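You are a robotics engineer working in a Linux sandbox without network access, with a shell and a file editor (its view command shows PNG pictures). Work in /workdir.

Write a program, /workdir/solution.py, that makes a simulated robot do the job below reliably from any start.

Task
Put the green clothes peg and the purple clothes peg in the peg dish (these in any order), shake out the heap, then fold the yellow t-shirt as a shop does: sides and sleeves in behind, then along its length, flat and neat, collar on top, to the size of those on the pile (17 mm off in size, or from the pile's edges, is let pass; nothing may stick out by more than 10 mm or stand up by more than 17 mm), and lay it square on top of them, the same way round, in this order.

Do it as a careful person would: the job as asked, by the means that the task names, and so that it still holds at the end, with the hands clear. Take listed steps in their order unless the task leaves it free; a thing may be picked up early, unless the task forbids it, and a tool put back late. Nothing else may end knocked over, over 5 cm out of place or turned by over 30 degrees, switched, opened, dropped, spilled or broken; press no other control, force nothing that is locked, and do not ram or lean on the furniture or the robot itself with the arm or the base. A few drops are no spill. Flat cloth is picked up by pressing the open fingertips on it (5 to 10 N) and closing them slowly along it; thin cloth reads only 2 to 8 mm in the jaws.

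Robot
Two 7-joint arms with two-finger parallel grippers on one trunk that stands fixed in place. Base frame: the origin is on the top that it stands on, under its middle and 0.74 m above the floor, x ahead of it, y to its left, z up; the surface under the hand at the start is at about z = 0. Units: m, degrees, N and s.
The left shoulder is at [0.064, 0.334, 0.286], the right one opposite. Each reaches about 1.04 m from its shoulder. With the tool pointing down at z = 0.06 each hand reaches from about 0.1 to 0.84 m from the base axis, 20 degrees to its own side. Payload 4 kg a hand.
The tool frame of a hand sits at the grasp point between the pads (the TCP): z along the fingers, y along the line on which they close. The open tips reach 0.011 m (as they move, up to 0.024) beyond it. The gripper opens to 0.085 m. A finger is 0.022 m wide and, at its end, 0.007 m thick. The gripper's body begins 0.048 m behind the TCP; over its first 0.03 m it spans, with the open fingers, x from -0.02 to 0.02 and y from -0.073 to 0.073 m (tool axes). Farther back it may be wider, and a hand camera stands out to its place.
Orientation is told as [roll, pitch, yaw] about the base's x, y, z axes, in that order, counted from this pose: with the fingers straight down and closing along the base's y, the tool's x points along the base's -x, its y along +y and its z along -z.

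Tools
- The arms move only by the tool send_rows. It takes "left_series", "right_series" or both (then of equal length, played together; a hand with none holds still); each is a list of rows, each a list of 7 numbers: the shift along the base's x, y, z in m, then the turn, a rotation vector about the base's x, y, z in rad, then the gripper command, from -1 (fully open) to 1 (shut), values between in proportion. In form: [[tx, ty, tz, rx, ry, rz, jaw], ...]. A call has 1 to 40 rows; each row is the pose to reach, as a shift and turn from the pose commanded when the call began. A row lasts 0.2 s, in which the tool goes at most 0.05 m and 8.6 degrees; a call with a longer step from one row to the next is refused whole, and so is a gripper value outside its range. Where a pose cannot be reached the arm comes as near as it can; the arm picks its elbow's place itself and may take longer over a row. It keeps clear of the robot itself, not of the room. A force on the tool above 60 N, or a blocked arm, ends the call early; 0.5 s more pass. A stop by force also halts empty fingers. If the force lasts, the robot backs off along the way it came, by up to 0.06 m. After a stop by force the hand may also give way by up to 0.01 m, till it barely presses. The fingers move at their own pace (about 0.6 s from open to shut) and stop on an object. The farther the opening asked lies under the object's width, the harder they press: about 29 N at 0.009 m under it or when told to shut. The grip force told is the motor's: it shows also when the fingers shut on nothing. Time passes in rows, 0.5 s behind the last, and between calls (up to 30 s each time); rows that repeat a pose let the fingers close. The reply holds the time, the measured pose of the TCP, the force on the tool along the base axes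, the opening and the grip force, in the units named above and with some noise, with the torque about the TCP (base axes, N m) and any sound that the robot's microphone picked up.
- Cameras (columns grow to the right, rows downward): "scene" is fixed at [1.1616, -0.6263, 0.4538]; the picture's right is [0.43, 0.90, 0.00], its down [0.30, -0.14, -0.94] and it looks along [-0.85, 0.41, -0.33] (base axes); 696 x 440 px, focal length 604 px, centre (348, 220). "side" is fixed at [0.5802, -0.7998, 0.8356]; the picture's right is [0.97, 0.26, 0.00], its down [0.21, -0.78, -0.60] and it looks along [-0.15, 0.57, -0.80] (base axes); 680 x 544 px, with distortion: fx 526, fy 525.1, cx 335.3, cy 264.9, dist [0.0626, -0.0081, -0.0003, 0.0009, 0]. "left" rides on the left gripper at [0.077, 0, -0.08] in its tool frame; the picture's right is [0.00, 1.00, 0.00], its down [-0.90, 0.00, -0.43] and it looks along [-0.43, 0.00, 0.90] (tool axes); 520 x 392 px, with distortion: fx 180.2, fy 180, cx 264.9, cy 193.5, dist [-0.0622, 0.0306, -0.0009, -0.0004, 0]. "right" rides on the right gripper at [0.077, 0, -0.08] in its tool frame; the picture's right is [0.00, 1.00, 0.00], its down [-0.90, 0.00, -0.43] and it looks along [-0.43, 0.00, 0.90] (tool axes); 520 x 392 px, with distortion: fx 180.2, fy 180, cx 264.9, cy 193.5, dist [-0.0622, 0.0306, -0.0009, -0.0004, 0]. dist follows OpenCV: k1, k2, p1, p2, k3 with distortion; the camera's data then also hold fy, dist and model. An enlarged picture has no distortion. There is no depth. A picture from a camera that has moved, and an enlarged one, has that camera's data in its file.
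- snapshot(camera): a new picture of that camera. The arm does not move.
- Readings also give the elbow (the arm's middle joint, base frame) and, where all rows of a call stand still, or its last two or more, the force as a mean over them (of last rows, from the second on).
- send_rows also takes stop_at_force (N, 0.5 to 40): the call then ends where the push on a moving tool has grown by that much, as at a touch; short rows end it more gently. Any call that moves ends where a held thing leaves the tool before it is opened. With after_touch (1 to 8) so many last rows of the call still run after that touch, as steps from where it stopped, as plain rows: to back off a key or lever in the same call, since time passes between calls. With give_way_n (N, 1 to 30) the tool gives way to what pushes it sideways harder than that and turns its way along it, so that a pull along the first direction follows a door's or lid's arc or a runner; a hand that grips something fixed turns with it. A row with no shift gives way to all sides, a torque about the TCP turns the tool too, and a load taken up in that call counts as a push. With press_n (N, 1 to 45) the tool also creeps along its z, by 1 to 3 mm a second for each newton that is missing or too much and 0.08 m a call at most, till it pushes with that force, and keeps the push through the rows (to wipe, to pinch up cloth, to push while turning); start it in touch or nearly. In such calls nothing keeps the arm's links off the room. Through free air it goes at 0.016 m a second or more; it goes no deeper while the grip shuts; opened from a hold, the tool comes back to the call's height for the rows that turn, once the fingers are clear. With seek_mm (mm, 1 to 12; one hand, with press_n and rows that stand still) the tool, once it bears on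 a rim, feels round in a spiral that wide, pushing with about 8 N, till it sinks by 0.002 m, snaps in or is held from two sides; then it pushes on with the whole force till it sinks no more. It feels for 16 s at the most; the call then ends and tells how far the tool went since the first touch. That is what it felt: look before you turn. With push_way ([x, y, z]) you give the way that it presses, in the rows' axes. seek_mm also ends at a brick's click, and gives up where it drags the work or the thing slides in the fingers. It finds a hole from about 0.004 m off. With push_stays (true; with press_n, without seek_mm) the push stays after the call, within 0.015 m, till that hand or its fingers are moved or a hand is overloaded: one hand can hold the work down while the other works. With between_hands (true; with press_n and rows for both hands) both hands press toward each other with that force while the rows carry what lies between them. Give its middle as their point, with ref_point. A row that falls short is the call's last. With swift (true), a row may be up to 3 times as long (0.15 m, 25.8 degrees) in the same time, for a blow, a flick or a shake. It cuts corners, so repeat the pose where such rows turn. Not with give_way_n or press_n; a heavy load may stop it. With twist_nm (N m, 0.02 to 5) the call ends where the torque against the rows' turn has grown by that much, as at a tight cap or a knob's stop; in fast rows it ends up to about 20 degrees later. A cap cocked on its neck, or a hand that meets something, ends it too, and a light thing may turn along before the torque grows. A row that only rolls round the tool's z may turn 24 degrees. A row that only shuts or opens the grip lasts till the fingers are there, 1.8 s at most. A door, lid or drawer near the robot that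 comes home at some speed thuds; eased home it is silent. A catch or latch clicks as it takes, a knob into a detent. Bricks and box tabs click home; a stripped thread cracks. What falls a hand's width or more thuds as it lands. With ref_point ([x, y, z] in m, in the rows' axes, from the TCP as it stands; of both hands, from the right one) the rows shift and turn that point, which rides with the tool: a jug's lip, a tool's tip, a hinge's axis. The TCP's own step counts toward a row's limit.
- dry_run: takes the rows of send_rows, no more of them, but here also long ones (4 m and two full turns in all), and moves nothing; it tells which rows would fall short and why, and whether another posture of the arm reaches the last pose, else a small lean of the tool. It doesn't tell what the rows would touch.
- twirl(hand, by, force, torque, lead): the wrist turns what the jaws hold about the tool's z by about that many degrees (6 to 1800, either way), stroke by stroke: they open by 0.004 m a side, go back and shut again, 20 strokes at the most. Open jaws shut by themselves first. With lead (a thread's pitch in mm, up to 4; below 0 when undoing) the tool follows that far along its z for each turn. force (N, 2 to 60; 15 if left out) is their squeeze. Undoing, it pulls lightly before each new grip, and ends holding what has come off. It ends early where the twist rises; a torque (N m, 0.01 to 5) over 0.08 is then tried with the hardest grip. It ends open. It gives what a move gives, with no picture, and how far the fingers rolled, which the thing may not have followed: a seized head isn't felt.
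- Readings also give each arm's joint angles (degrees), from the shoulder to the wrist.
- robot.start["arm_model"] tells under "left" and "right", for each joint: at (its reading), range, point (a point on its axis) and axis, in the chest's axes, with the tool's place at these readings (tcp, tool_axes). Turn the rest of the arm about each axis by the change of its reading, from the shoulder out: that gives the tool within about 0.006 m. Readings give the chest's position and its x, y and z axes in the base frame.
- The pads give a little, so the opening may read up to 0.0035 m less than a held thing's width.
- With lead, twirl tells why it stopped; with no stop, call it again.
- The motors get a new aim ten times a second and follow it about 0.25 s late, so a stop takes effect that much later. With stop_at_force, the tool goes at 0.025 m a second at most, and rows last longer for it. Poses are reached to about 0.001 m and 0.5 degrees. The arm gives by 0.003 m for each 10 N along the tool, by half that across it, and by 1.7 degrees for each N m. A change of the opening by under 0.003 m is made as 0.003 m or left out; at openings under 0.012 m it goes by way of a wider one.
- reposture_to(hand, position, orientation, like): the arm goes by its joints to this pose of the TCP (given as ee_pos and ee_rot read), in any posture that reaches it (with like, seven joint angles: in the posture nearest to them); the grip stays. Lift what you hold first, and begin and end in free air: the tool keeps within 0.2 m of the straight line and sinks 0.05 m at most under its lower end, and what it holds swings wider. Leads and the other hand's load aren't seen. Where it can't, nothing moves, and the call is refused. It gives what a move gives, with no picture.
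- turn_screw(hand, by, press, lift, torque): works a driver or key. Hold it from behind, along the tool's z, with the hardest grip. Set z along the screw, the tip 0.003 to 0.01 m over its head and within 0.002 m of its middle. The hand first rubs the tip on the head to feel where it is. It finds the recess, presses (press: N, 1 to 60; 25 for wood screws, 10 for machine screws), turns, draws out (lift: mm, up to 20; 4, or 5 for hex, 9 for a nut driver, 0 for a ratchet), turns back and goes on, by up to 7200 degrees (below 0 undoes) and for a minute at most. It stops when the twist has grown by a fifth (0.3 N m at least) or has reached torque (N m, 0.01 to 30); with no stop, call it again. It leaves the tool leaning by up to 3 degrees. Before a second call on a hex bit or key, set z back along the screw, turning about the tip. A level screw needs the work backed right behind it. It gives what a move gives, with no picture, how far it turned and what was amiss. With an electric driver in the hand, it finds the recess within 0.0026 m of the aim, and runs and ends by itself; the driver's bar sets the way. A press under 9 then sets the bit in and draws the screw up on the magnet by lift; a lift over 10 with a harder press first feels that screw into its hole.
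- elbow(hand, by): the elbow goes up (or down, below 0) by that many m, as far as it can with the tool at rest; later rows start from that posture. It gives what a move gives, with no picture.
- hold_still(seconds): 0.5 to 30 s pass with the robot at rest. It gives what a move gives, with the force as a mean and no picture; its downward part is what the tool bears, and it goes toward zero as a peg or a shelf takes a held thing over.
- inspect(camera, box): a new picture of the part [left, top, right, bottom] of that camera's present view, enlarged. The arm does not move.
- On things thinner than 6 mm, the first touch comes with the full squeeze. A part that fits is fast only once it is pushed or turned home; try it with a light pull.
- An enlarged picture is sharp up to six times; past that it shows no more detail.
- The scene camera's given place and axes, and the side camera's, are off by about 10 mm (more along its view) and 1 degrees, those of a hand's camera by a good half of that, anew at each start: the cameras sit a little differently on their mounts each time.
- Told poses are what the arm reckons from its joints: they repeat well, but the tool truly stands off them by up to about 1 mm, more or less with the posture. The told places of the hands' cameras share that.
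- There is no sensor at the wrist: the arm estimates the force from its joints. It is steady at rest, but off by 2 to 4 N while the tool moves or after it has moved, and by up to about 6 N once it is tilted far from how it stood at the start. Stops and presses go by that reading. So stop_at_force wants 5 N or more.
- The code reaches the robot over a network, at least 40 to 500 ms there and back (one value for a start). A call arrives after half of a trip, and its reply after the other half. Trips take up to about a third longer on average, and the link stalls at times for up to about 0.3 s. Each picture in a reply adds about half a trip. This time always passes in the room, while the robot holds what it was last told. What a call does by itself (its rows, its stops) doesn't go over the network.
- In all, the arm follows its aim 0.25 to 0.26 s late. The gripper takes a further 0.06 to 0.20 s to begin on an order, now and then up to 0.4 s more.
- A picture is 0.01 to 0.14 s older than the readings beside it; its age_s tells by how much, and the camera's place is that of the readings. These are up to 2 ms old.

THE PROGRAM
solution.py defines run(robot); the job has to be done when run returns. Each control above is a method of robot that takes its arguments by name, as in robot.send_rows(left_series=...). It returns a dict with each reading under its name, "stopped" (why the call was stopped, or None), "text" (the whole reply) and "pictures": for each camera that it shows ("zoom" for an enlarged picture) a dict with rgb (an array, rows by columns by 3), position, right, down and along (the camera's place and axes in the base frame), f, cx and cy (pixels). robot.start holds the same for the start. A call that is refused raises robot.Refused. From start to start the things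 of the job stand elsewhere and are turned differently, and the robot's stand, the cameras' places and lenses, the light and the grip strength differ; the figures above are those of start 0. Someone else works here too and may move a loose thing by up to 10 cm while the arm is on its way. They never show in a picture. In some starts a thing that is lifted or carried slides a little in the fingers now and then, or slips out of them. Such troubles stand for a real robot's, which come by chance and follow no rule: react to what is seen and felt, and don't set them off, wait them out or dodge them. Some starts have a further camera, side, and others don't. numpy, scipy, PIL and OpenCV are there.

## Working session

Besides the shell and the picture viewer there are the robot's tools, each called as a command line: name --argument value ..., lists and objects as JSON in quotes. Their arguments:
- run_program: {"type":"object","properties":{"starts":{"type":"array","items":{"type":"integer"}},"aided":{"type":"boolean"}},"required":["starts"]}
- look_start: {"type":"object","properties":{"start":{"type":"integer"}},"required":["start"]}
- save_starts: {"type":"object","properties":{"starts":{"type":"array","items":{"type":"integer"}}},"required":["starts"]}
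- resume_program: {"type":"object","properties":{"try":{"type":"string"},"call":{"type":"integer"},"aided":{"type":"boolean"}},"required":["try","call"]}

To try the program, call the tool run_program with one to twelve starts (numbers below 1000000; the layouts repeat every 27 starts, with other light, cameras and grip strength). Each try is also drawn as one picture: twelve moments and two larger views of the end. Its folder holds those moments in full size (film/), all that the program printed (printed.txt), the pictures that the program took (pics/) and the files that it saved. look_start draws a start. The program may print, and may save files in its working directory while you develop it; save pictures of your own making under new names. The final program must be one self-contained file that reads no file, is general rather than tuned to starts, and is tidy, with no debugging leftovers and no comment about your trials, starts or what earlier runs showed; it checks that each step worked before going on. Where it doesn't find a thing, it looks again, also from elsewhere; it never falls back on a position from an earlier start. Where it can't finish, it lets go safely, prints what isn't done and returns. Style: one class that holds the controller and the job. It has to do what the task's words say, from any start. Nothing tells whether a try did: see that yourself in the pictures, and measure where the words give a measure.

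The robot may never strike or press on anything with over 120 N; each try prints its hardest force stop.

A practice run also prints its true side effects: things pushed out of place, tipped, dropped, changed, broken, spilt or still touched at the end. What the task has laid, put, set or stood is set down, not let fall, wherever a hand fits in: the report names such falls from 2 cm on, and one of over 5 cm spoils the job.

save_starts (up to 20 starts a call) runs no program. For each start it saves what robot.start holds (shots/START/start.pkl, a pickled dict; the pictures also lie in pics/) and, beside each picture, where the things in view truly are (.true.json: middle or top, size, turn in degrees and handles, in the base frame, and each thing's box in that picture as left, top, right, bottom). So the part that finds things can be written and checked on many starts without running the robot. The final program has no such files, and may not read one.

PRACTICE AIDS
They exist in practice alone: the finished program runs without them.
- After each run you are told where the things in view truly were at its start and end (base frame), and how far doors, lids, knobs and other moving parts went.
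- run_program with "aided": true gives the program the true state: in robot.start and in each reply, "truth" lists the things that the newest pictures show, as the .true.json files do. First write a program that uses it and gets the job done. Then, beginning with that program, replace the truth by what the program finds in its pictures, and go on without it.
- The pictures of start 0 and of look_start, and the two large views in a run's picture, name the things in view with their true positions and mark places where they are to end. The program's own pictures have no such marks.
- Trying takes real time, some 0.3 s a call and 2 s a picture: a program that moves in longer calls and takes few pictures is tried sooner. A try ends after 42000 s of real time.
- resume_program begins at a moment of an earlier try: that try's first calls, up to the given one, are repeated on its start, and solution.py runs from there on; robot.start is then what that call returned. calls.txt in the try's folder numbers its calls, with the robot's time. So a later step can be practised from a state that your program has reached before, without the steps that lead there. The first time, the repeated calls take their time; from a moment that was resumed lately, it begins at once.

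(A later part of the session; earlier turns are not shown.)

```bash
cd /workdir; cat src/e_job.py src/y_dev.py src/z_run.py; cat dev/build.py dev/lib.py
```

```text
# ---------------------------------------------------------------- the controller and the job

TRANSIT = 0.14      # fingertip height at which a hand passes over everything


class ShirtFolder:
    """Drives the two arms and does the job."""

    def __init__(self, robot):
        self.robot, self.reading, self.still = robot, robot.start, False
        self.at = {}                                # the pose last commanded, by hand
        self.fix, self.grey = {}, {}                # by hand: its camera's correction and the counter's colour in it
        self.counter = self.counter_size = self.board = self.pile = self.pile_size = self.dish = None
        self.places = {}                            # where the shirt, the pile and the pegs were last seen
        self.dev_start()  # DEV

    # ------------------------------------------------------------ moving

    def sync(self, hand, gap):
        """Takes the measured pose for the commanded one."""
        turn = Rotation.from_euler('xyz', self.reading[hand + '_ee_rot'], degrees=True)
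        along = turn.apply([0, 0, -1])
        lean = unit(along[:2]) * np.degrees(np.arccos(min(-along[2], 1)))
        p = np.array([*(self.reading[hand + '_ee_pos'] + along * tip_reach(gap)), *lean, 0, gap])
        p[5] = (turn_of(p).inv() * turn).as_rotvec(degrees=True)[2]
        p[5] += wrap(roll_of(hand, p)) - roll_of(hand, p)
        self.at[hand] = p

    def home(self):
        """Brings each arm to rest with its elbow up and its wrist untwisted."""
        todo = list(HANDS)
        for hand in HANDS * 2:
            if hand in todo:
                p, side = REST[hand], 1 if hand == 'left' else -1
                joints = [-side * heading(p[:2] - SHOULDER[hand][:2]), 15, 0, 90, 0, 75, -side * roll_of(hand, p)]
                try:
                    self.reading = self.robot.reposture_to(hand=hand, position=tcp_of(p).tolist(), like=np.array(joints).tolist(),
                                                           orientation=[0, 0, float(wrap(p[5]))])
                except self.robot.Refused:
                    continue
                self.sync(hand, self.reading[hand + '_finger_gap'])
                todo.remove(hand)
        if todo:
            raise RuntimeError('an arm cannot be brought to rest')

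    def rows(self, poses):
        return {hand + '_series': [[*(tcp_of(p[hand]) - tcp_of(self.at[hand])).tolist(),
                                    *(turn_of(p[hand]) * turn_of(self.at[hand]).inv()).as_rotvec().tolist(),
                                    float(np.clip(1 - 2 * p[hand][6] / OPEN, -1, 1))] for p in poses] for hand in poses[0]}

    def move(self, path, step=0.044, rows=16, **how):
        """Follows a path, at most `step` a row and `rows` a call. False if it was cut short."""
        hands = [hand for hand in HANDS if any(hand in poses for poses in path)]
        full = [{hand: self.at[hand] for hand in hands}]
        for poses in path:
            full.append({**full[-1], **poses})
        pace, self.still = 3 if how.get('swift') else 1, False
        dense = between(full, step * pace, 8 * pace)[1:]
        for part in np.array_split(np.arange(len(dense)), -(-len(dense) // rows)):
            try:
                self.reading = self.robot.send_rows(**self.rows([dense[k] for k in part]), **how)
                short = bool(self.reading['stopped']) or 'out of reach' in self.reading['text']
            except self.robot.Refused as refusal:
                self.say('REFUSED', refusal)  # DEV
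                self.reading, short = self.robot.hold_still(seconds=0.5), True
            self.at.update({hand: dense[part[-1]][hand].copy() for hand in hands})
            short |= any(np.linalg.norm(tcp_of(self.at[hand]) - self.reading[hand + '_ee_pos']) > 0.015 for hand in hands)
            self.say_move(hands, short, len(part))  # DEV
            if short:
                for hand in hands:
                    self.sync(hand, self.at[hand][6])
                return False
        return True

    def shifted(self, hands, shift=(0, 0, 0), **new):
        return {hand: changed(self.at[hand], shift, **new) for hand in hands}

    def parked(self, path):
        """A pose for the hand that has no part in a path, well clear of it."""
        (busy,), dense = path[0], between(path, 0.08, 30)
        idle = HANDS[busy == 'left']
        spots = np.array([changed(self.at[idle], z=max(self.at[idle][2], 0.25)), REST[idle],
                          changed(REST[idle], (-0.11, np.sign(REST[idle][1]) * 0.1, 0))])
        swept = arm_model(busy, np.array([poses[busy] for poses in dense]))[1].reshape(-1, 4) + [0, 0, 0, 0.06]
        lack, balls = arm_model(idle, spots)
        return {idle: spots[(lack + overlap(balls, swept) + [0, 0.001, 0.002]).argmin()]}

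    def go(self, goal):
        """Takes both hands through free air to their goals."""
        for _ in range(2):
            now, end = ({h: changed(p, z=max(p[2], TRANSIT)) for h, p in poses.items()} for poses in (self.at, goal))
            ways = [[]] + [[{**now, hand: end[hand]}] for hand in HANDS] + [[REST]]
            ways += [[{**now, hand: REST[hand]}, {**end, hand: REST[hand]}] for hand in HANDS]
            way = min(ways, key=lambda via: strain([now, *via, end]) + 0.002 * len(via))
            if self.move([now, *way, end, goal], rows=40):
                return True
            self.move([{hand: changed(p, z=max(p[2], TRANSIT)) for hand, p in self.at.items()}])
            self.home()
        return False

    def approach(self, path, above, gap):
        """Brings the hands over the start of a path."""
        goal = {hand: changed(p, (0, 0, above), gap=gap) for hand, p in path[0].items()}
        return self.go(goal if len(goal) > 1 else {**goal, **self.parked(path)})

    # ------------------------------------------------------------ looking

    def picture(self, hand, cells=None, z=0.0):
        """A picture from a hand at rest; with the cells of a map, enlarged on what it can see of them."""
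        if not self.still:
            self.reading, self.still = self.robot.hold_still(seconds=0.5), True
        picture = self.robot.snapshot(camera=hand)['pictures'][hand]
        if cells is not None:
            place, axes = camera_of(picture, self.fix[hand])
            spots = cells[::20, ::20].reshape(-1, 2)
            rays = (np.c_[spots, np.full(len(spots), z)] - place) @ axes.T
            pixels = picture['f'] * rays[:, :2] / np.maximum(rays[:, 2:], 0.02) + [picture['cx'], picture['cy']]
            low, high = (np.clip(edge, [70, 0], [450, 256]) for edge in (pixels.min(0), pixels.max(0)))
            if (high - low).min() > 20:
                picture = self.robot.inspect(camera=hand, box=[int(v) for v in (*low, *high)])['pictures']['zoom']
        return {**picture, 'hand': hand, 'gap': self.reading[hand + '_finger_gap']}

    def view(self, picture, cells, z):
        colour, seen = top_view(picture, self.fix[picture['hand']], cells, z)
        return colour / self.grey[picture['hand']], seen

    def look(self, centre, half, z=0.0):
        """A picture from above of everything within `half` of a place."""
        point, found = np.array([*centre[:2], z]), []
        for hand in HANDS:
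            poses, cost, balls = viewpoints(hand, point, np.clip(half / 0.56, 0.24, 0.56))
            cost += np.abs(poses[:, 5] - self.at[hand][5]) / 3000 + np.linalg.norm(poses[:, :2] - self.at[hand][:2], axis=1) / 20
            found.append((cost.min(), {hand: poses[cost.argmin()]}))
        goal = min(found, key=lambda option: option[0])[1]
        (hand, p), = goal.items()
        self.go({**goal, **self.parked([goal, {hand: changed(p, z=p[2] / 2)}])})
        return self.picture(hand, raster(centre, half, 0.002), z)

    def on_counter(self, points, margin=0.0):
        return box_distance(self.counter, self.counter_size, points) < -margin

    def survey(self):
        """Looks over the whole counter: calibrates the cameras and notes roughly where the things are."""
        self.say('survey')  # DEV
        shots, cells = [], raster((0.35, 0), 0.85, 0.002)
        stops = [((0.36, 0.28), 0.40, 180, (0, 12)), ((0.42, 0.24), 0.44, 270, (0, 0)), ((0.54, 0.24), 0.44, 270, (26, 0)),
                 ((0.38, 0.20), 0.40, 360, (0, 0)), ((0.34, 0.22), 0.22, 230, (0, 0)), ((0.42, 0.32), 0.42, 300, (10, 16))]
        for count, (xy, z, closing, lean) in enumerate(stops * 2, 1):
            flip = np.array([1, -1])
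            self.go(ease({'left': pose(xy, z, closing, OPEN, lean),
                          'right': pose(xy * flip, z, 540 - closing, OPEN, lean * flip)})[1])
            shots = shots[-10:] + [(hand, self.picture(hand)) for hand in HANDS]
            if count % len(stops) == 0:
                self.fix, matches, error = calibrate(shots)
                self.say('calibrated', matches, error, self.fix)  # DEV
                if matches > 150 and error < 0.001:
                    break
        else:
            raise RuntimeError('the cameras cannot be calibrated')
        views = [top_view(picture, self.fix[hand], cells, 0) for hand, picture in shots]
        self.counter, self.counter_size, bare = find_counter(views, cells)
        for hand in HANDS:
            self.grey[hand] = np.median(np.vstack([colour[seen & bare] for (colour, seen), shot in zip(views, shots)
                                                   if shot[0] == hand]), 0)
        self.places = {}
        for name, z in ('yellow', 0.02), ('blue', PILE_TOP), ('green', 0.025), ('purple', 0.025):
            votes = sum(blur(tinted(self.view(picture, cells, z)[0], name), 2) for _, picture in shots)
            votes *= self.on_counter(cells, -0.02)
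            if votes.max() > 0.8:
                self.places[name] = cells[largest(votes > 0.45 * votes.max())].mean(0)
        if 'yellow' in self.places:     # the counter goes on behind the shirt
            for half in 0.2, 0.3:
                picture = self.look(self.places['yellow'], half)
                views.append(top_view(picture, self.fix[picture['hand']], cells, 0))
            self.counter, self.counter_size, _ = find_counter(views, cells)
        self.say('counter', self.counter, self.counter_size, self.places, self.grey)  # DEV

    def find(self, name, half, z, measure):
        """Looks at the thing of this colour until `measure` makes something of the picture, surveying anew if need be."""
        for attempt in range(4):
            if attempt == 2 or name not in self.places:
                self.survey()
            if name in self.places:
                found = measure(self.look(self.places[name], half + 0.1 * (attempt % 2), z))
                if found is not None:
                    return found
        raise RuntimeError(f'the {name} thing is not to be found')

    def measure_pile(self, picture):
        """Notes the frames of the pile and of its board."""
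        cells = raster(self.places['blue'], 0.36, 0.001)
        colour, seen = self.view(picture, cells, PILE_TOP - 0.012)
        blue = largest(opened(tinted(colour, 'blue') & self.on_counter(cells, -0.03), 2))
        if blue.sum() < 5000:
            return None
        self.places['blue'] = cells[blue].mean(0)
        if blue.sum() < 30000 or (ndimage.binary_dilation(blue, iterations=3) & ~seen).any():
            return None
        self.pile, self.pile_size = find_pile(cells[blue])
        colour = self.view(picture, cells, BOARD_TOP)[0]
        board = (tinted(colour, 'brown') | tinted(colour, 'red') | tinted(colour, 'blue')) & self.on_counter(cells, -0.01)
        board = cells[largest(opened(board & ~ndimage.binary_dilation(tinted(colour, 'yellow'), iterations=6), 3))]
        frame = tight_box(board)[0]
        frame[2] += 90 * np.round((self.pile[2] - frame[2]) / 90)
        self.board = moved(frame, 0, inner(frame, board)[:, 1].max() - BOARD[1] / 2)
        self.say('pile', self.pile, self.pile_size, 'board', self.board)  # DEV
        return self.pile

    # ------------------------------------------------------------ the pegs

    def floor_at(self, point):
        return BOARD_TOP if box_distance(self.board, BOARD, point[:2]) < 0.012 else 0.0

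    def dish_in(self, picture, near, half, guess=None):
        cells = raster(near, half, 0.001)
        colour, seen = self.view(picture, cells, BOARD_TOP + DISH_RIM)
        seen &= self.on_counter(cells, -0.03)
        frame, score = find_dish(colour, seen, cells, guess) if seen.any() else (None, 0)
        self.say('dish', frame, score)  # DEV
        return frame if score > (0.93 if guess is None else 0.66) else None

    def peg_in(self, picture, name):
        cells = raster(self.places[name], 0.25, 0.001)
        peg = find_peg(self.view(picture, cells, 0.025)[0], cells, name, self.on_counter(cells, -0.02))
        if peg:
            self.places[name] = peg[0][:2]
        return peg

    def find_the_dish(self):
        """Looks for the dish where it was, or else on the board's free end, then from straight above it."""
        half = 0.2 if self.dish is None else 0.14
        for _ in range(6):
            near = self.board[:2] * 2 - self.pile[:2] if self.dish is None else self.dish[:2]
            picture = self.look(near, half, BOARD_TOP + DISH_RIM)
            frame = self.dish_in(picture, near, half)
            if frame is None:
                half = min(half + 0.08, 0.34)
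            else:
                self.dish = frame
                if np.linalg.norm(frame[:2] - near) < 0.02 and half < 0.15:
                    return picture
                half = 0.14
        raise RuntimeError('the peg dish is not to be found')

    def peg_grip(self, frame, points, others):
        """Where on a peg, and how wide open, the fingers pass best between it and its neighbours."""
        best = -np.inf, None
        for along, across, gap in itertools.product((0, -0.007, 0.007, -0.014, 0.014), np.arange(-4, 5, 2) / 1000, (0.024, 0.03, 0.036)):
            grip = moved(frame, across, along)
            room = []
            for side in -1, 1:
                finger = moved(grip, side * (gap / 2 + 0.004))
                room += [box_distance(finger, (0.008, 0.022), np.vstack([points, *others])).min(),
                         box_distance(self.dish, DISH, outer(finger, CORNERS * (0.008, 0.022))).min()]
            score = min(*room, 0.008) - 0.1 * abs(along) - 0.2 * abs(across)
            if score > best[0]:
                best = score, (grip, gap)
        return best[1]

    def dish_slot(self, name, pegs):
        """The frame in the dish in which a peg is to lie: along it, on the side that the other peg leaves free."""
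        inside = [inner(self.dish, pegs[other][0][:2]) for other in pegs if other != name]
        taken = [x for x, y in inside if abs(x) < DISH[0] / 2 and abs(y) < DISH[1] / 2]
        return moved(self.dish, -0.015 * np.copysign(1, taken[0]) if taken else 0.013)

    def put_peg(self, name, pegs):
        """One try at carrying a peg into the dish."""
        self.say('put', name)  # DEV
        frame, points = pegs[name]
        others = [pegs[other][1] for other in pegs if other != name]
        low, high = self.floor_at(frame) + 0.003, BOARD_TOP + DISH_RIM + 0.012
        slot, options = self.dish_slot(name, pegs), []
        for turn in wrap(2 * (slot[2] - frame[2])) / 2 + np.array([0, -180, 180]):
            cost, path = carry([pose(frame, low, frame[2] + 90), pose(slot, high, frame[2] + 90 + turn)])
            options.append((cost + abs(turn) / 1500, path))
        path = min(options, key=lambda option: option[0])[1]
        (hand, first), = path[0].items()
        last = path[1][hand]
        self.approach([{hand: changed(first, -0.03 * tool_axes(first)[:, 0])}] + path, 0.075, 0.04)
        peg = self.peg_in(self.picture(hand), name)
        if not peg or np.linalg.norm(peg[0][:2] - frame[:2]) > 0.012 or abs(wrap(2 * (peg[0][2] - frame[2]))) > 30:
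            return
        grip, gap = self.peg_grip(*peg, others)
        first = changed(first, xy=grip[:2], yaw=first[5] + wrap(2 * (grip[2] - first[5])) / 2, gap=gap)
        first[2] += np.abs(tool_axes(first)[2, :2]) @ [0.011, 0.012]
        back = -tool_axes(first)[:, 2]
        if (self.move([{hand: changed(first, back * 0.05)}]) and self.move([{hand: first}], stop_at_force=10)
                and self.move([{hand: changed(first, gap=0)}] * 3) and self.holds_peg(hand)):
            self.move([{hand: changed(first, z=high, gap=0)}], 0.02)
            if not self.lower_peg(hand, last, (grip - peg[0])[:2] @ toward(first[5]), first[2] - self.floor_at(frame)):
                self.move([self.shifted([hand], z=high), {hand: changed(first, z=high, gap=0)}], 0.03)
                self.move([{hand: changed(first, gap=0)}], stop_at_force=8)
        self.move([self.shifted([hand], gap=min(self.reading[hand + '_finger_gap'] + 0.008, gap))] * 3)
        self.move([self.shifted([hand], -0.06 * tool_axes(self.at[hand])[:, 2])], 0.03)

    def holds_peg(self, hand):
        return 0.006 < self.reading[hand + '_finger_gap'] < 0.024

    def lower_peg(self, hand, over, off_centre, height):
        """Looks at the dish once more and sets the held peg down in it. False if the peg is still held above it."""
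        self.move([{hand: changed(over, -0.04 * tool_axes(over)[:, 0] * [1, 1, 0] + [0, 0, 0.008])}], 0.03)
        if not self.holds_peg(hand):
            return True
        if self.dish_in(self.picture(hand), self.dish[:2], 0.1, self.dish) is None:
            return False
        over = changed(over, xy=over[:2] + off_centre * toward(over[5]))
        floor = self.floor_at(self.dish) + DISH_FLOOR + height
        self.move([{hand: over}], 0.03)
        self.move([{hand: changed(over, z=floor + 0.0005)}], stop_at_force=8)
        return self.at[hand][2] < floor + 0.012

    def tidy_pegs(self):
        for _ in range(10):
            picture = self.find_the_dish()
            pegs = {name: self.peg_in(picture, name) if name in self.places else None for name in PEGS}
            for name in PEGS:
                pegs[name] = pegs[name] or self.find(name, 0.14, 0.025, lambda shot: self.peg_in(shot, name))
            loose = [name for name in PEGS if np.percentile(box_distance(self.dish, DISH, pegs[name][1]), 98) > -0.002]
            self.say('pegs', {n: p[0] for n, p in pegs.items()}, loose)  # DEV
            if not loose:
                return
            self.put_peg(max(loose, key=lambda name: np.linalg.norm(pegs[name][0][:2] - self.dish[:2])), pegs)
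        raise RuntimeError('the pegs are not both in the dish')

    def dev_start(self):  # DEV
        import time, os  # DEV
        self.t0, self.log, self.clock = time.time(), open('log.txt', 'w'), time.time  # DEV
        np.set_printoptions(suppress=True, precision=4, linewidth=250)  # DEV
        try: self.number = int(os.getcwd().split('start')[-1])  # DEV
        except ValueError: self.number = 0  # DEV
        self.variant = self.number // 27 % 6  # DEV
    def say(self, *words):  # DEV
        print(f"[{self.clock() - self.t0:.0f}s t={self.reading['time']}]", *words, file=self.log, flush=True)  # DEV
    def say_move(self, hands, short, n):  # DEV
        r = self.reading; import inspect  # DEV
        self.say('  ', inspect.stack()[2].function, n, *[f"{h[0]} {np.round(self.at[h], 3).tolist()} F{r[h + '_wrist_force']} g{r[h + '_finger_gap']}" for h in hands], *([ 'SHORT', (r['stopped'] or '')[:100], [r[h + '_ee_pos'] for h in hands], [l[:250] for l in r['text'].split('\n') if 'reach' in l or 'angles' in l]] if short else []))  # DEV
    def keep(self):  # DEV
        import pickle  # DEV
        pickle.dump({k: v for k, v in vars(self).items() if k not in ('robot', 'reading', 'log', 'clock', 't0')}, open(f"state_{self.reading['time']:.0f}.pkl", 'wb'))  # DEV
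    def run(self):
        self.home()
        self.survey()
        self.find('blue', 0.24, PILE_TOP, self.measure_pile)
        self.keep()
        self.tidy_pegs()
        self.look(self.places['yellow'], 0.2, 0.01)
        self.look(self.places['yellow'] + [0.01, 0], 0.2, 0.01)


def run(robot):
    ShirtFolder(robot).run()
import glob,sys
s=''.join(open(f).read() for f in sorted(glob.glob('/workdir/src/*.py')))
if 'final' in sys.argv: s=''.join(l for l in s.splitlines(True) if not l.rstrip().endswith('# DEV'))
compile(s,'solution.py','exec'); open('/workdir/solution.py','w').write(s); print(len(s.splitlines()),'lines')
import sys,glob,json,os,pickle,time,numpy as np,cv2
sys.path.insert(0,'/workdir/dev')
from geo import load
from truths import things
from montage import mont
exec(compile(''.join(open(f).read() for f in sorted(glob.glob('/workdir/src/*.py'))),'solution.py','exec'),globals())
np.set_printoptions(suppress=True,precision=3,linewidth=220)
def show(ims,cols,scale=1,name='cat'): cv2.imwrite(f'/workdir/view/{name}.png',mont([np.ascontiguousarray(np.uint8(np.clip(i,0,255))[:,:,::-1]) for i in ims],cols,scale))
def pics(run,kind=None):
    out=[];hand=None
    for f in sorted(glob.glob(f'/workdir/runs/{run}/pics/*.png')):
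        k=f[:-4].split('_')[-1]
        if k in HANDS: hand=k
        if k in HANDS+('zoom',) and not f.split('/')[-1].startswith('000') and (kind is None or (k=='zoom')==(kind=='zoom')): out.append((f,hand))
    return out
def shot(fh,gap=OPEN): return {**load(fh[0]),'hand':fh[1],'gap':gap}
def job(run,k=0):
    j=object.__new__(ShirtFolder); fs=sorted(glob.glob(f'/workdir/runs/{run}/state_*.pkl'),key=lambda f:float(f.split('_')[-1][:-4])); vars(j).update(pickle.load(open(fs[k],'rb'))); j.say=lambda *a:None; return j
```

```bash
cd /workdir; cat dev/e4.py; echo ------; cat dev/e2.py; echo ------; cat /tmp/t7.py; echo -----; cat dev/layouts.py; ls dev runs runs/*
```

```text
class Exp(Core):
    def go(s, goal):
        now = dict(s.at); end = {**now, **goal}
        ways = [[end]] + [[{**now, h: end[h]}, end] for h in HANDS] + [[{**now, h: REST[h]}, {**end, h: REST[h]}, end] for h in HANDS]
        way = min(ways, key=lambda w: strain([now] + w) + 0.001 * len(w)); s.say('go', len(way), strain([now] + way))
        s.move(way, 'go', chunk=40) or s.move([end], 'go again', chunk=40)
    def take(s, tracks, gap, inward, hands=HANDS, low=0.001, probe=False):
        for cost, path in options(tracks, hands)[:1]:
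            s.say('plan', round(cost, 2), [{h: p.round(3).tolist() for h, p in w.items()} for w in path])
        grip = path[0]; inward = np.array([*inward, 0])
        def at(g, up):
            out = {}
            for h, p in grip.items():
                a = tool_axes(p); out[h] = changed(p, -inward * (g / 2 + 0.001) + [0, 0, up + abs(a[2, 0]) * 0.011 + abs(a[2, 1]) * (g / 2 + 0.004)], gap=g)
            return out
        s.go(ease({**{h: REST[h] for h in HANDS}, **at(gap, 0.08)}, False)[1])
        if probe:
            for z in (0.014, 0.010, 0.007, 0.004, 0.002):
                s.move([at(gap, z + 0.01), at(gap, z)] if z > 0.012 else [at(gap, z)], f'down {z}'); low = z
                if max(s.last[h + '_wrist_force'][2] for h in grip) > 12: break
        else: s.move([at(gap, 0.02), at(gap, low), at(gap, low)], 'down')
        s.move([at(gap * k, low) for k in (0.7, 0.4, 0.15, 0, 0)], 'pinch')
        return path
    def leave(s, hands, gap=0.022, away=(0, 0)):
        s.move([{h: changed(s.at[h], gap=gap) for h in hands}], 'open')
        s.move([{h: changed(s.at[h], [*away, 0.02]) for h in hands}, {h: changed(s.at[h], [*away, 0.10]) for h in hands}], 'up')
    def look(s, c, size):
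        s.go(ease({'left': pose(c + [-0.03, 0.10], 0.37, 340, OPEN), 'right': REST['right']}, False)[1])
        s.zoom('left', [150, 40, 390, 225]); s.zoom_on('side', [*c, 0], size); s.zoom_on('scene', [*c, 0], size); s.tell()
    def press(s, points, closing, z, gap=0.0):
        cost, path = options([[pose(p, z, closing, gap)] for p in points])[0]; w = path[0]
        s.go(ease({**REST, **{h: changed(p, z=z + 0.08) for h, p in w.items()}}, False)[1])
        s.move([{h: changed(p, z=z + 0.04) for h, p in w.items()}, w, w], 'press', step=0.025)
        s.move([{h: changed(p, z=z + 0.09) for h, p in w.items()}], 'up')
def run(robot):
    s = Exp(robot); A = 39.8; f = toward(A); r = toward(A - 90); o = np.array([0.27, -0.003])
    P = lambda x, y: o + r * x + f * y
    def side_fold(points, line, sg, gap):
        tracks = []
        for x, y in points:
            R = abs(x - line); t = [pose(P(x, y), 0, A - 90)]
            for a, up in ((50, 0.7), (95, 0.85), (140, 0.55), (180, 0)):
                t.append(pose(P(line + sg * R * np.cos(np.radians(a)), y), 0.010 * a / 180 + R * up * 0.9, A - 90, 0, r * sg * 30 * max(a - 90, 0) / 90))
            tracks.append(t)
        path = s.take(tracks, gap, -r * sg)
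        s.move(path[1:], 'fold', step=0.035)
        s.leave(HANDS, away=-r * sg * 0.012); s.look(P(0, 0.21), 0.5)
    side_fold([(-0.138, 0.004), (-0.220, 0.312)], -0.100, -1, 0.028)
    s.press([P(-0.087, 0.385)], A - 90, 0.003); s.zoom_on('side', [*P(-0.05, 0.37), 0], 0.25); s.zoom_on('scene', [*P(-0.05, 0.37), 0], 0.25); s.tell()
    side_fold([(0.127, 0.004), (0.18, 0.295)], 0.086, 1, 0.026)
    tracks = []
    for x in (-0.075, 0.061):
        y0, y1 = 0.010, 0.388; R = (y1 - y0) / 2; t = [pose(P(x, y0), 0, A)]
        for a, up in ((35, 0.45), (70, 0.72), (110, 0.68), (150, 0.35), (180, 0)):
            t.append(pose(P(x, y0 + R - R * np.cos(np.radians(a))), 0.03 * a / 180 + R * up, A, 0, -f * 15 * max(a - 90, 0) / 90))
        tracks.append(t)
    path = s.take(tracks, 0.032, f, low=0.002)
    s.move(path[1:3], 'fold', step=0.04); s.zoom_on('scene', [*P(0, 0.2), 0.08], 0.6)
    s.move(path[3:], 'fold', step=0.035)
    s.leave(HANDS, away=f * 0.012); s.look(P(0, 0.31), 0.35)
    t = s.truth(); c = np.array(t['corners'])[:, :2]; fold = np.sort((c - o) @ f)[:2].mean(); mid = ((c - o) @ r).mean(); s.say('fold', fold, mid)
    pile = np.array([0.583, -0.127]); B = -88; d = toward(B); e = toward(B - 90); end = pile + d * (0.114 - 0.02); tracks = []
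    for x in (-0.068, 0.068):
        tracks.append([pose(P(mid + x, fold + 0.028), 0, A), pose(P(mid + x, fold + 0.07), 0.13, A), pose(P(mid + x, fold + 0.15), 0.25, A),
                       pose(np.array([0.52, 0.14]) + toward(A - 64 - 90) * x, 0.28, A - 64)]
                      + [pose(end - d * back + e * x, 0.054 + up, B, 0, -d * lean) for back, up, lean in ((0.25, 0.225, 0), (0.205, 0.21, 0), (0.13, 0.15, 5), (0.05, 0.07, 10), (0, 0.014, 15))])
    path = s.take(tracks, 0.05, f, probe=True); s.zoom_on('scene', [*P(0, 0.25), 0], 0.35)
    s.move(path[1:3], 'lift', step=0.035); s.zoom_on('side', [*P(0, 0.33), 0.12], 0.45); s.zoom_on('scene', [*P(0, 0.33), 0.12], 0.45)
    s.move(path[3:5], 'turn', step=0.035); s.zoom_on('side', [*path[4]['right'][:2], 0.15], 0.45); s.zoom_on('scene', [*path[4]['right'][:2], 0.15], 0.45); s.tell()
    s.move(path[5:], 'lay', step=0.03); s.zoom_on('scene', [*pile, 0.06], 0.4)
    s.leave(HANDS, 0.035, d * 0.01); s.look(pile, 0.35)
------
def pinch(b,pts,dirs,gap,prefer,ramp=False,leans=None,tip=0.001):
    yaw={h:b.yaw_for(h,pts[h],dirs[h],prefer[h]) for h in pts}
    ln={h:auto_lean(h,[*pts[h],0.03],np.array(leans[h]) if leans else np.zeros(2)) for h in pts}
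    def at(h,g,up):
        q=np.array([0,0,0,*ln[h],yaw[h]]); M=rot(q).as_matrix(); z=tool_z(ln[h])
        low=abs(M[2,0])*0.011+abs(M[2,1])*(g/2+0.004)
        return np.array([*pts[h],tip+low+up])-z*ext(g)
    b.move([{h:dict(p=at(h,gap,0.14),yaw=yaw[h],gap=gap,lean=ln[h]) for h in pts}],'over',chunk=40)
    b.move([{h:dict(p=at(h,gap,0.02)) for h in pts},dict({h:dict(p=at(h,gap,0)) for h in pts},n=2)],'down')
    if ramp: b.move([{h:dict(gap=g,p=at(h,g,dz)) for h in pts} for g,dz in((gap*.75,-.001),(gap*.5,.001),(gap*.25,-.001),(0,.001),(0,0))],'pinch')
    else: b.move([{h:dict(gap=0,p=at(h,0,0)) for h in pts}],'pinch')
def pair(m,u,half,z,**k):
    return dict(left=dict(p=[*(m+u*half),z],**k),right=dict(p=[*(m-u*half),z],**k))
def look(b,p):
    b.move([dict(left=dict(gap=0.03),right=dict(gap=0.03))],'open')
    b.move([dict(left=dict(d=[0,0,0.09]),right=dict(d=[0,0,0.09])),
            dict(left=dict(p=[*p,0.38],yaw=250,gap=0.085,lean=[0,0]),right=dict(p=[0.33,-0.33,0.25],lean=[0,0]))],'clear',chunk=40)
    b.snap('side'); b.tell(); b.zoom('left',[110,10,420,240])
def run(robot):
    V=(int(os.getcwd().split('start')[-1])//27)%6
    b=Base(robot); y=b.truth(); oc=np.array(y['own_corners'])[:,:2]; b.home()
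    C,D=oc[2],oc[3]; u=unit(C-D)
    along=V in(1,3,5); inset=[.012,.005,.012,.005,.012,.008][V]; gap=[.04,.03,.04,.03,.06,.03][V]
    pts={'left':C-u*inset,'right':D+u*inset}
    dirs={h:ang(u)+(0 if along else 90) for h in HANDS}
    pinch(b,pts,dirs,gap,{'left':ang(u)+180 if not along else ang(u)+90,'right':ang(u)+ (0 if not along else 90)},ramp=V in(2,3),leans={'left':-u*15,'right':u*15} if V==5 else None)
    both=lambda d,n=1:dict(left=dict(d=d),right=dict(d=d),n=n)
    mid=(pts['left']+pts['right'])/2; A=12; a=dirv(A); n=dirv(A+90); rotn=A+90-ang(u)
    g=pair(np.array([0.5,0.16]),n,0.19,0.46,lean=a*20)
    for h in HANDS: g[h]['yaw']=b.q[h][5]+rotn
    b.move([pair(mid,u,0.13,0.14),g],'lift')
    b.move([dict(left=dict(d=n*0.06),right=dict(d=-n*0.06))],'stretch',stop_at_force=5)
    tips={h:b.q[h][:3]+tool_z(b.q[h][3:5])*0.024 for h in HANDS}; span=np.linalg.norm(tips['left']-tips['right']); print('span',span)
    b.snap('side'); b.tell()
    sh=[*(-a*0.09),0] if V<3 else [0,0,-0.09]; sh=np.array(sh)
    b.move([dict(left=dict(d=-n*0.008),right=dict(d=n*0.008))]+[both(sh),both(sh*0),both(-sh),both(sh*0)]*2+[both(sh*0,2)],'shake',swift=True)
    b.snap('side'); b.snap('scene'); b.tell()
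    half=span/2-0.012
    b.move([pair(np.array([0.56,0.19]),n,half,0.40,lean=a*25),pair(np.array([0.45,0.13]),n,half,0.27,lean=a*20),pair(np.array([0.31,0.04]),n,half,0.06,lean=[0,0])],'lay')
    look(b,[0.45,0.2])
    t=b.truth(); oc=np.array(t['own_corners'])[:,:2]
    H={'left':oc[1],'right':oc[0]}; w=unit(H['left']-H['right']); f=np.array([w[1],-w[0]]); print('hem',np.linalg.norm(H['left']-H['right']))
    if V%3==0: pts={'left':H['left']-w*.013-f*.012,'right':H['right']+w*.013-f*.012}; dirs={h:ang(f) for h in HANDS}; gap=.035
    if V%3==1: pts={'left':H['left']-w*.02-f*.025,'right':H['right']+w*.02-f*.025}; dirs={h:ang(f) for h in HANDS}; gap=.035
    if V%3==2: pts={'left':H['left']-w*.013-f*.013,'right':H['right']+w*.013-f*.013}; dirs={'left':ang(f)-45,'right':ang(f)+45}; gap=.04
    pinch(b,pts,dirs,gap,{'left':ang(w)+180,'right':ang(w)},ramp=V>=3)
    b.snap('left'); b.snap('right')
    A=40; a=dirv(A); n=dirv(A+90); rotn=A+90-ang(w); half=np.linalg.norm(pts['left']-pts['right'])/2
    g=pair(np.array([0.48,0.19]),n,half,0.49,lean=a*35)
    for h in HANDS: g[h]['yaw']=b.q[h][5]+rotn
    b.move([both([0,0,0.04]),g],'lift')
    b.move([dict(left=dict(d=n*0.025),right=dict(d=-n*0.025))],'stretch',stop_at_force=4)
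    tips={h:b.q[h][:3]+tool_z(b.q[h][3:5])*0.024 for h in HANDS}; span=np.linalg.norm(tips['left']-tips['right']); print('span',span); half=span/2-0.004
    b.snap('side'); b.snap('scene'); b.tell()
    e=np.array([0.24,-0.01])
    b.move([pair(e+a*0.44,n,half,0.47,lean=a*40),pair(e+a*0.32,n,half,0.33,lean=a*35),pair(e+a*0.05,n,half,0.06,lean=a*30),pair(e,n,half,0.03,lean=a*30)],'lay')
    look(b,[0.42,0.2]); b.zoom('left',[190,10,340,125]); b.zoom('left',[190,115,340,230])
    print('.'*1400)
------
import sys; sys.path.insert(0,'/workdir/dev')
from layouts import *
half=np.array([(0,0),(.155,0),(.16,.255),(.20,.255),(.245,.325),(.135,.40),(.05,.44),(0,.43)]); T=np.vstack([half,half[::-1]*[-1,1]])
D=np.vstack([np.linspace(a,b,max(2,int(np.linalg.norm(b-a)/.025)+1),endpoint=False) for a,b in zip(T,T[1:])]+[[(x,y) for x in(-.08,0,.08) for y in(.07,.15,.22,.3,.37)]])
PIN=np.array([(s*x,y) for s in(-1,1) for x,y in((.165,.0),(.22,.31),(.07,.44))])
def side(F,s,pts):
    tr=[]
    for x,y in pts:
        R=x-.093; t=[pose(outer(F,(s*x,y)),0,F[2]-90)]
        for a,up in((95,.8),(180,0)): t.append(pose(outer(F,(s*(.093+R*np.cos(np.radians(a))),y)),.01+R*up,F[2]-90,0,toward(F[2]-90)*-s*-20*(a>100)*-1))
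        tr.append(t)
    return tr
def collar(F): return [[pose(outer(F,(x,y)),z,F[2]) for y,z in((.4,0),(.22,.14),(.04,.03))] for x in(-.068,.068)]
def lay(F): return [[pose(outer(F,(x,y)),z,F[2]) for y,z in((.012,.01),(.25,.25),(.46,.45))] for x in(-.143,.143)]
def costs(F): return [share(t,firm=f)[0] for t,f in((lay(F),()),(side(F,-1,[(.14,.012),(.21,.31)]),(0,)),(side(F,1,[(.14,.012),(.21,.31)]),(0,)),(collar(F),(0,)))]
def work(n):
    j=layout(n); cells=raster((.35,0),.9,.004)
    edge=-box_distance(j.counter,j.counter_size,cells); hard=np.min([box_distance(j.board,BOARD,cells)]+[np.linalg.norm(cells-c,axis=2)-.05 for c in([0,0],[.06,.33],[.06,-.33])],0)
    C=raster((.35,0),.5,.01).reshape(-1,2); C=C[(C[:,0]>.12)&(np.abs(C[:,1])<.45)]; res=[]
    for A in range(-180,180,15):
        def get(m,Q):
            I=np.clip(np.int32((C[:,None]+outer(np.array([0,0,A]),Q-[0,.22])-cells[0,0])/.004),0,449); return m[I[...,1],I[...,0]].min(1)
        m=np.min([get(hard,D),get(edge,D)+.04,get(edge,PIN)],0); ok=m>-.012
        if not ok.any(): continue
        hem=C-toward(A)*.22; sc=np.minimum(m,.025)-.1*np.maximum(0,.26-np.linalg.norm(hem,axis=1))-.02*np.linalg.norm(C-[.38,0],axis=1); k=sc.argmax()
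        F=np.array([*hem[k],A]); c=costs(F); res.append((sum(c)+40*max(.02-m[k],0),A,m[k],F,c))
    res.sort(key=lambda r:r[0]); print('%2d %3d'%(n,j.counter[2]),' | '.join('A%d m%.0f %s'%(r[1],r[2]*1000,np.round(r[4],1)) for r in res[:3]),flush=True)
    return draw(j,[(outer(res[0][3],T),(255,255,0))],[(j.heap[2:],(255,0,0))],f'{n} A={res[0][1]} {res[0][0]:.1f}')
from multiprocessing import Pool
show(Pool(2).map(work,range(27)),7,0.9)
-----
"""approximate counters and true boards of all layouts, for offline planning"""
from lib import *
FAR={1:.675,3:.765,6:.68,7:.57,9:.665,10:.775,11:.675,12:.76,13:.855,17:.785,18:.785,21:.572,22:.785,23:.665,25:.655,26:.567}
TURN={0:(-45,.825,-.255),2:(-45,.915,-.455),15:(-45,.82,-.36),16:(-45,.78,-.27),19:(-45,.775,-.44),20:(-45,.77,-.40),4:(45,.845,-.38),5:(45,.82,-.51),8:(45,.885,-.39),14:(45,.79,-.40),24:(45,.865,-.51)}
def layout(n):
    n%=27; T=things(n); a,far,right=TURN.get(n) or (0,FAR[n],-.406)
    j=object.__new__(ShirtFolder); j.say=lambda *a:None
    j.counter=np.array([*(toward(a)*(far-.55)+toward(a+90)*(right+.4)),a]); j.counter_size=np.array([.8,1.1])
    fr=lambda t:np.array([*t['centre'][:2],t['yaw']+90])
    b=T.get('laundry board'); p=T.get('folded blue t-shirt')
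    j.board=fr(b) if b else moved(fr(p),0,-.051) if p else {13:np.array([.70,-.21,90.]),16:np.array([.30,-.46,48.])}[n]
    j.pile=moved(j.board,.002,.051); j.pile_size=np.array(PILE); j.dish=moved(j.board,.057,-.13,90)
    j.heap=np.array(T['yellow t-shirt']['own_corners'])[:,:2]; j.at={h:p.copy() for h,p in REST.items()}; j.places={}
    return j
def draw(j,polys,dots=(),label=''):
    im=np.full((260,300,3),40,'u1'); px=lambda P:np.int32(np.c_[150-np.array(P)[...,1].ravel()*190,215-np.array(P)[...,0].ravel()*190])
    cv2.fillPoly(im,[px(outer(j.counter,CORNERS*j.counter_size))],(130,130,130)); cv2.fillPoly(im,[px(outer(j.board,CORNERS*BOARD))],(120,70,30)); cv2.fillPoly(im,[px(outer(j.pile,CORNERS*PILE))],(50,120,255))
    for p in px([[0,0],[.06,.33],[.06,-.33]]): cv2.circle(im,p,9,(255,255,255),-1)
    for P,c in polys: cv2.polylines(im,[px(P)],True,c,1,cv2.LINE_AA)
    for P,c in dots:
        for p in px(P): cv2.circle(im,p,2,c,-1)
    cv2.putText(im,label,(3,14),0,.45,(255,255,255),1); return im
dev:
base.py
build.py
cat.py
core.py
e1.py
e2.py
e3.py
e4.py
fake.py
geo.py
layouts.py
lib.py
montage.py
sol_e2.py
tops.py
truths.py

runs:
003_start1
004_start0
004_start13
004_start19
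004_start2
004_start20
004_start21
004_start24
004_start26
004_start4
004_start5
004_start7
004_start8
005_start10
005_start118
005_start145
005_start37
005_start64
005_start91
006_start10
006_start118
006_start145
006_start37
006_start64
006_start91
007_start10
008_start37
009_start91
010_start91
011_start0
011_start20
011_start4
011_start7

runs/003_start1:
calls.txt
film
film.png
pics
printed.txt
solution.py

runs/004_start0:
calls.txt
film
film.png
pics
printed.txt
solution.py

runs/004_start13:
calls.txt
film
film.png
pics
printed.txt
solution.py

runs/004_start19:
calls.txt
film
film.png
pics
printed.txt
solution.py

runs/004_start2:
calls.txt
film
film.png
pics
printed.txt
solution.py

runs/004_start20:
calls.txt
film
film.png
pics
printed.txt
solution.py

runs/004_start21:
calls.txt
film
film.png
pics
printed.txt
solution.py

runs/004_start24:
calls.txt
film
film.png
pics
printed.txt
solution.py

runs/004_start26:
calls.txt
film
film.png
pics
printed.txt
solution.py

runs/004_start4:
calls.txt
film
film.png
pics
printed.txt
solution.py

runs/004_start5:
calls.txt
film
film.png
pics
printed.txt
solution.py

runs/004_start7:
calls.txt
film
film.png
pics
printed.txt
solution.py

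runs/004_start8:
calls.txt
film
film.png
pics
printed.txt
solution.py

runs/005_start10:
calls.txt
film
film.png
pics
printed.txt
solution.py

runs/005_start118:
calls.txt
film
film.png
pics
printed.txt
solution.py

runs/005_start145:
calls.txt
film
film.png
pics
printed.txt
solution.py

runs/005_start37:
calls.txt
film
film.png
pics
printed.txt
solution.py

runs/005_start64:
calls.txt
film
film.png
pics
printed.txt
solution.py

runs/005_start91:
calls.txt
film
film.png
pics
printed.txt
solution.py

runs/006_start10:
calls.txt
film
film.png
pics
printed.txt
solution.py

runs/006_start118:
calls.txt
film
film.png
pics
printed.txt
solution.py

runs/006_start145:
calls.txt
film
film.png
pics
printed.txt
solution.py

runs/006_start37:
calls.txt
film
film.png
pics
printed.txt
solution.py

runs/006_start64:
calls.txt
film
film.png
pics
printed.txt
solution.py

runs/006_start91:
calls.txt
film
film.png
pics
printed.txt
solution.py

runs/007_start10:
calls.txt
film
film.png
printed.txt
solution.py

runs/008_start37:
calls.txt
film
film.png
printed.txt
solution.py

runs/009_start91:
calls.txt
film
film.png
log.txt
pics
printed.txt
solution.py

runs/010_start91:
calls.txt
film
film.png
log.txt
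pics
printed.txt
solution.py

runs/011_start0:
calls.txt
film
film.png
log.txt
pics
printed.txt
solution.py
state_60.pkl

runs/011_start20:
calls.txt
film
film.png
log.txt
pics
printed.txt
solution.py
state_62.pkl

runs/011_start4:
calls.txt
film
film.png
log.txt
pics
printed.txt
solution.py
state_60.pkl

runs/011_start7:
calls.txt
film
film.png
log.txt
pics
printed.txt
solution.py
state_61.pkl
```

View /workdir/start0/pics/000_side.png

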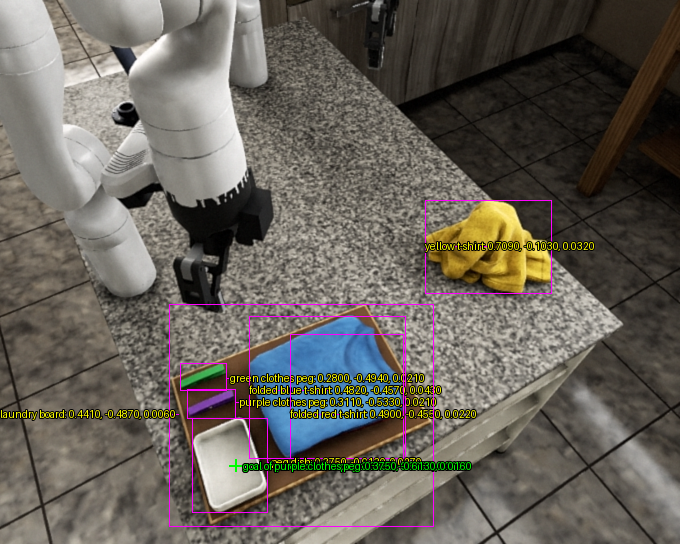

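```bash
cd /workdir; ls runs/006_start91/pics runs/010_start91/pics runs/011_start0/pics | head -150; cat runs/006_start91/printed.txt | cut -c1-260 | head -60
```

```text
runs/006_start91/pics:
000_left.json
000_left.png
000_right.json
000_right.png
000_scene.json
000_scene.png
000_side.json
000_side.png
012_side.json
012_side.png
015_side.json
015_side.png
016_scene.json
016_scene.png
021_side.json
021_side.png
022_zoom.json
022_zoom.png
027_left.json
027_left.png
028_right.json
028_right.png
032_side.json
032_side.png
033_scene.json
033_scene.png
038_side.json
038_side.png
039_zoom.json
039_zoom.png
040_zoom.json
040_zoom.png
041_zoom.json
041_zoom.png

runs/010_start91/pics:
044_zoom.json
044_zoom.png
055_zoom.json
055_zoom.png
056_side.json
056_side.png
057_zoom.json
057_zoom.png
058_scene.json
058_scene.png
059_zoom.json
059_zoom.png
064_zoom.json
064_zoom.png
065_zoom.json
065_zoom.png
075_zoom.json
075_zoom.png
076_zoom.json
076_zoom.png
077_zoom.json
077_zoom.png
083_zoom.json
083_zoom.png
090_zoom.json
090_zoom.png
091_zoom.json
091_zoom.png
092_zoom.json
092_zoom.png
101_zoom.json
101_zoom.png
104_zoom.json
104_zoom.png
105_zoom.json
105_zoom.png
108_zoom.json
108_zoom.png
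109_zoom.json
109_zoom.png
112_zoom.json
112_zoom.png
116_zoom.json
116_zoom.png
117_zoom.json
117_zoom.png
118_zoom.json
118_zoom.png

runs/011_start0/pics:
000_left.json
000_left.png
000_right.json
000_right.png
000_scene.json
000_scene.png
000_side.json
000_side.png
007_left.json
007_left.png
010_right.json
010_right.png
013_left.json
013_left.png
016_right.json
016_right.png
019_left.json
019_left.png
021_right.json
021_right.png
025_left.json
025_left.png
027_right.json
027_right.png
031_left.json
031_left.png
033_right.json
033_right.png
037_left.json
037_left.png
039_right.json
039_right.png
043_right.json
043_right.png
044_zoom.json
044_zoom.png
048_right.json
048_right.png
049_zoom.json
049_zoom.png
052_right.json
052_right.png
053_zoom.json
053_zoom.png
057_right.json
057_right.png
066_right.json
066_right.png
075_right.json
075_right.png
076_zoom.json
076_zoom.png
079_right.json
079_right.png
088_right.json
088_right.png
096_right.json
096_right.png
097_zoom.json
097_zoom.png
101_right.json
101_right.png
109_right.json
[80s t=29.7] over l [0.6213, 0.2822, 0.1632] F[2.6, -2.7, 1.8] g0.0299/0.0 r [0.4811, 0.148, 0.1634] F[0.7, 0.1, 0.5] g0.0297/0.1 
[119s t=31.3] down l [0.6217, 0.2818, 0.026] F[-1.4, -1.1, 3.8] g0.0299/0.4 r [0.4822, 0.149, 0.0276] F[0.4, 0.9, 7.4] g0.0299/0.0 
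[296s t=33.9] pinch l [0.622, 0.2819, 0.0269] F[0.5, -2.5, 3.0] g0.0044/10.6 r [0.4825, 0.1488, 0.0282] F[2.3, 0.6, 4.4] g0.0039/9.9 
[546s t=37.5] lift l [0.4607, 0.346, 0.4597] F[1.1, -3.9, -1.0] g0.0039/9.2 r [0.5396, -0.0254, 0.4604] F[-0.1, 1.3, 1.3] g0.0037/10.1 
  off by left 0.048 ['left_joint angles: [-23.8, -1.8, -20.8, 83.6, 2.1, 78.3, -9.2]', 'right_joint angles: [17.0, 25.7, -36.5, 53.0, 26.7, 88.3, -33.5]']
  off by right 0.049 ['left_joint angles: [-23.8, -1.8, -20.8, 83.6, 2.1, 78.3, -9.2]', 'right_joint angles: [17.0, 25.7, -36.5, 53.0, 26.7, 88.3, -33.5]']
[645s t=39.1] stretch l [0.4585, 0.358, 0.4595] F[2.7, -6.3, 0.4] g0.0039/9.8 r [0.5412, -0.0369, 0.4603] F[-0.2, 2.9, 1.5] g0.0037/9.3 stopped in row 1 (right hand): the force on the tool changed by as muc
span 0.4032318684772005
   T {'own_corners': [[0.568, -0.012, 0.183], [0.496, 0.275, 0.168], [0.466, 0.359, 0.44], [0.584, -0.046, 0.374]], 'neck': [0.511, 0.146, 0.335], 'lies_open': 0.17, 'top_z': 0.454}
[800s t=43.5] shake l [0.459, 0.3508, 0.4603] F[1.0, -3.2, -0.5] g0.0039/9.5 r [0.5399, -0.03, 0.4603] F[-0.8, 1.5, 0.8] g0.0037/9.2 
   T {'own_corners': [[0.569, -0.017, 0.182], [0.496, 0.274, 0.161], [0.467, 0.352, 0.441], [0.583, -0.043, 0.375]], 'neck': [0.509, 0.145, 0.327], 'lies_open': 0.17, 'top_z': 0.454}
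[910s t=47.0] lay l [0.2686, 0.2259, 0.0604] F[0.5, -3.5, 0.4] g0.0039/9.4 r [0.3501, -0.1463, 0.0593] F[0.0, 1.4, 0.6] g0.0037/9.1 
[946s t=48.2] open l [0.2694, 0.226, 0.0606] F[-0.1, -2.3, 1.0] g0.0299/0.0 r [0.3495, -0.1466, 0.0603] F[0.2, 1.5, 1.8] g0.0297/0.0 
[964s t=50.9] clear l [0.4482, 0.2006, 0.381] F[-0.1, -0.7, -3.1] g0.0851/0.0 r [0.3301, -0.3314, 0.2503] F[1.6, 2.4, -1.1] g0.0297/0.1 
   T {'own_corners': [[0.572, 0.006, 0.024], [0.458, 0.245, 0.011], [0.234, 0.23, 0.014], [0.391, -0.158, 0.006]], 'neck': [0.379, 0.038, 0.002], 'lies_open': 0.58, 'top_z': 0.052}
hem 0.2647961480082367
[978s t=54.8] over l [0.4517, 0.2287, 0.1642] F[1.3, -3.0, -1.3] g0.0347/0.1 r [0.5565, 0.0116, 0.1645] F[-0.5, 0.1, 1.1] g0.0347/0.1 
  off by right 0.014 ['left_joint angles: [5.4, 39.6, -12.2, 113.8, 15.6, 28.3, -144.2]', 'right_joint angles: [39.5, 55.8, 10.9, 68.7, -11.0, 57.0, -91.7]']
[1007s t=56.4] down l [0.452, 0.2291, 0.0252] F[-1.2, 0.1, 4.2] g0.0347/0.3 r [0.5584, 0.013, 0.0368] F[-2.4, -0.7, 21.1] g0.0361/3.9 
[1082s t=58.0] pinch l [0.4524, 0.2285, 0.0265] F[0.2, -2.3, 2.2] g0.0023/34.7 r [0.5557, 0.0174, 0.0281] F[0.8, 1.3, 2.6] g0.0016/34.9 stopped in row 5 (right hand): the force on the tool passed its limit 
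[1188s t=61.8] lift l [0.4044, 0.2811, 0.4891] F[0.1, -0.5, -0.3] g0.0023/34.7 r [0.5566, 0.0972, 0.4894] F[-0.5, 0.7, 2.3] g0.0016/35.0 
[1243s t=64.2] stretch l [0.387, 0.3, 0.4898] F[1.1, -0.8, -0.4] g0.0023/34.8 r [0.5723, 0.0786, 0.4889] F[-2.0, 3.4, 1.7] g0.0016/34.7 
span 0.2887961480082367
   T {'own_corners': [[0.591, 0.078, 0.482], [0.386, 0.315, 0.477], [0.415, 0.337, 0.127], [0.615, 0.055, 0.132]], 'neck': [0.5, 0.198, 0.062], 'lies_open': 0.12, 'top_z': 0.487}
  off by left 0.073 ['left_joint angles: [-54.2, -48.1, -116.5, 133.7, -24.5, 33.9, -176.4]', "left hand out of reach, approached as far as the arm can: row 15 (row 15: the arm would meet the robot's body; short by 0.015 m and 0.0 degrees)", 'right_joint angle
  off by right 0.056 ['left_joint angles: [-54.2, -48.1, -116.5, 133.7, -24.5, 33.9, -176.4]', "left hand out of reach, approached as far as the arm can: row 15 (row 15: the arm would meet the robot's body; short by 0.015 m and 0.0 degrees)", 'right_joint angl
[1357s t=69.4] lay l [0.1962, 0.1374, 0.0699] F[1.6, -1.3, 0.5] g0.0023/34.7 r [0.3676, -0.0869, 0.0582] F[1.0, 1.8, 1.7] g0.0016/35.0 
[1379s t=70.6] open l [0.1956, 0.1365, 0.0702] F[1.2, -0.8, 1.0] g0.0304/0.1 r [0.3683, -0.0868, 0.0587] F[0.9, 1.5, 2.2] g0.0297/0.1 
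[1392s t=74.0] clear l [0.4197, 0.1996, 0.3799] F[0.4, -0.9, -0.2] g0.0849/0.0 r [0.3306, -0.3299, 0.2502] F[1.6, 1.1, -0.3] g0.0297/0.1 
   T {'own_corners': [[0.368, -0.12, 0.016], [0.171, 0.113, 0.013], [0.372, 0.381, 0.001], [0.606, 0.031, 0.001]], 'neck': [0.593, 0.266, 0.004], 'lies_open': 0.92, 'top_z': 0.024}
....................................................................................................................................................................................................................................................................
```

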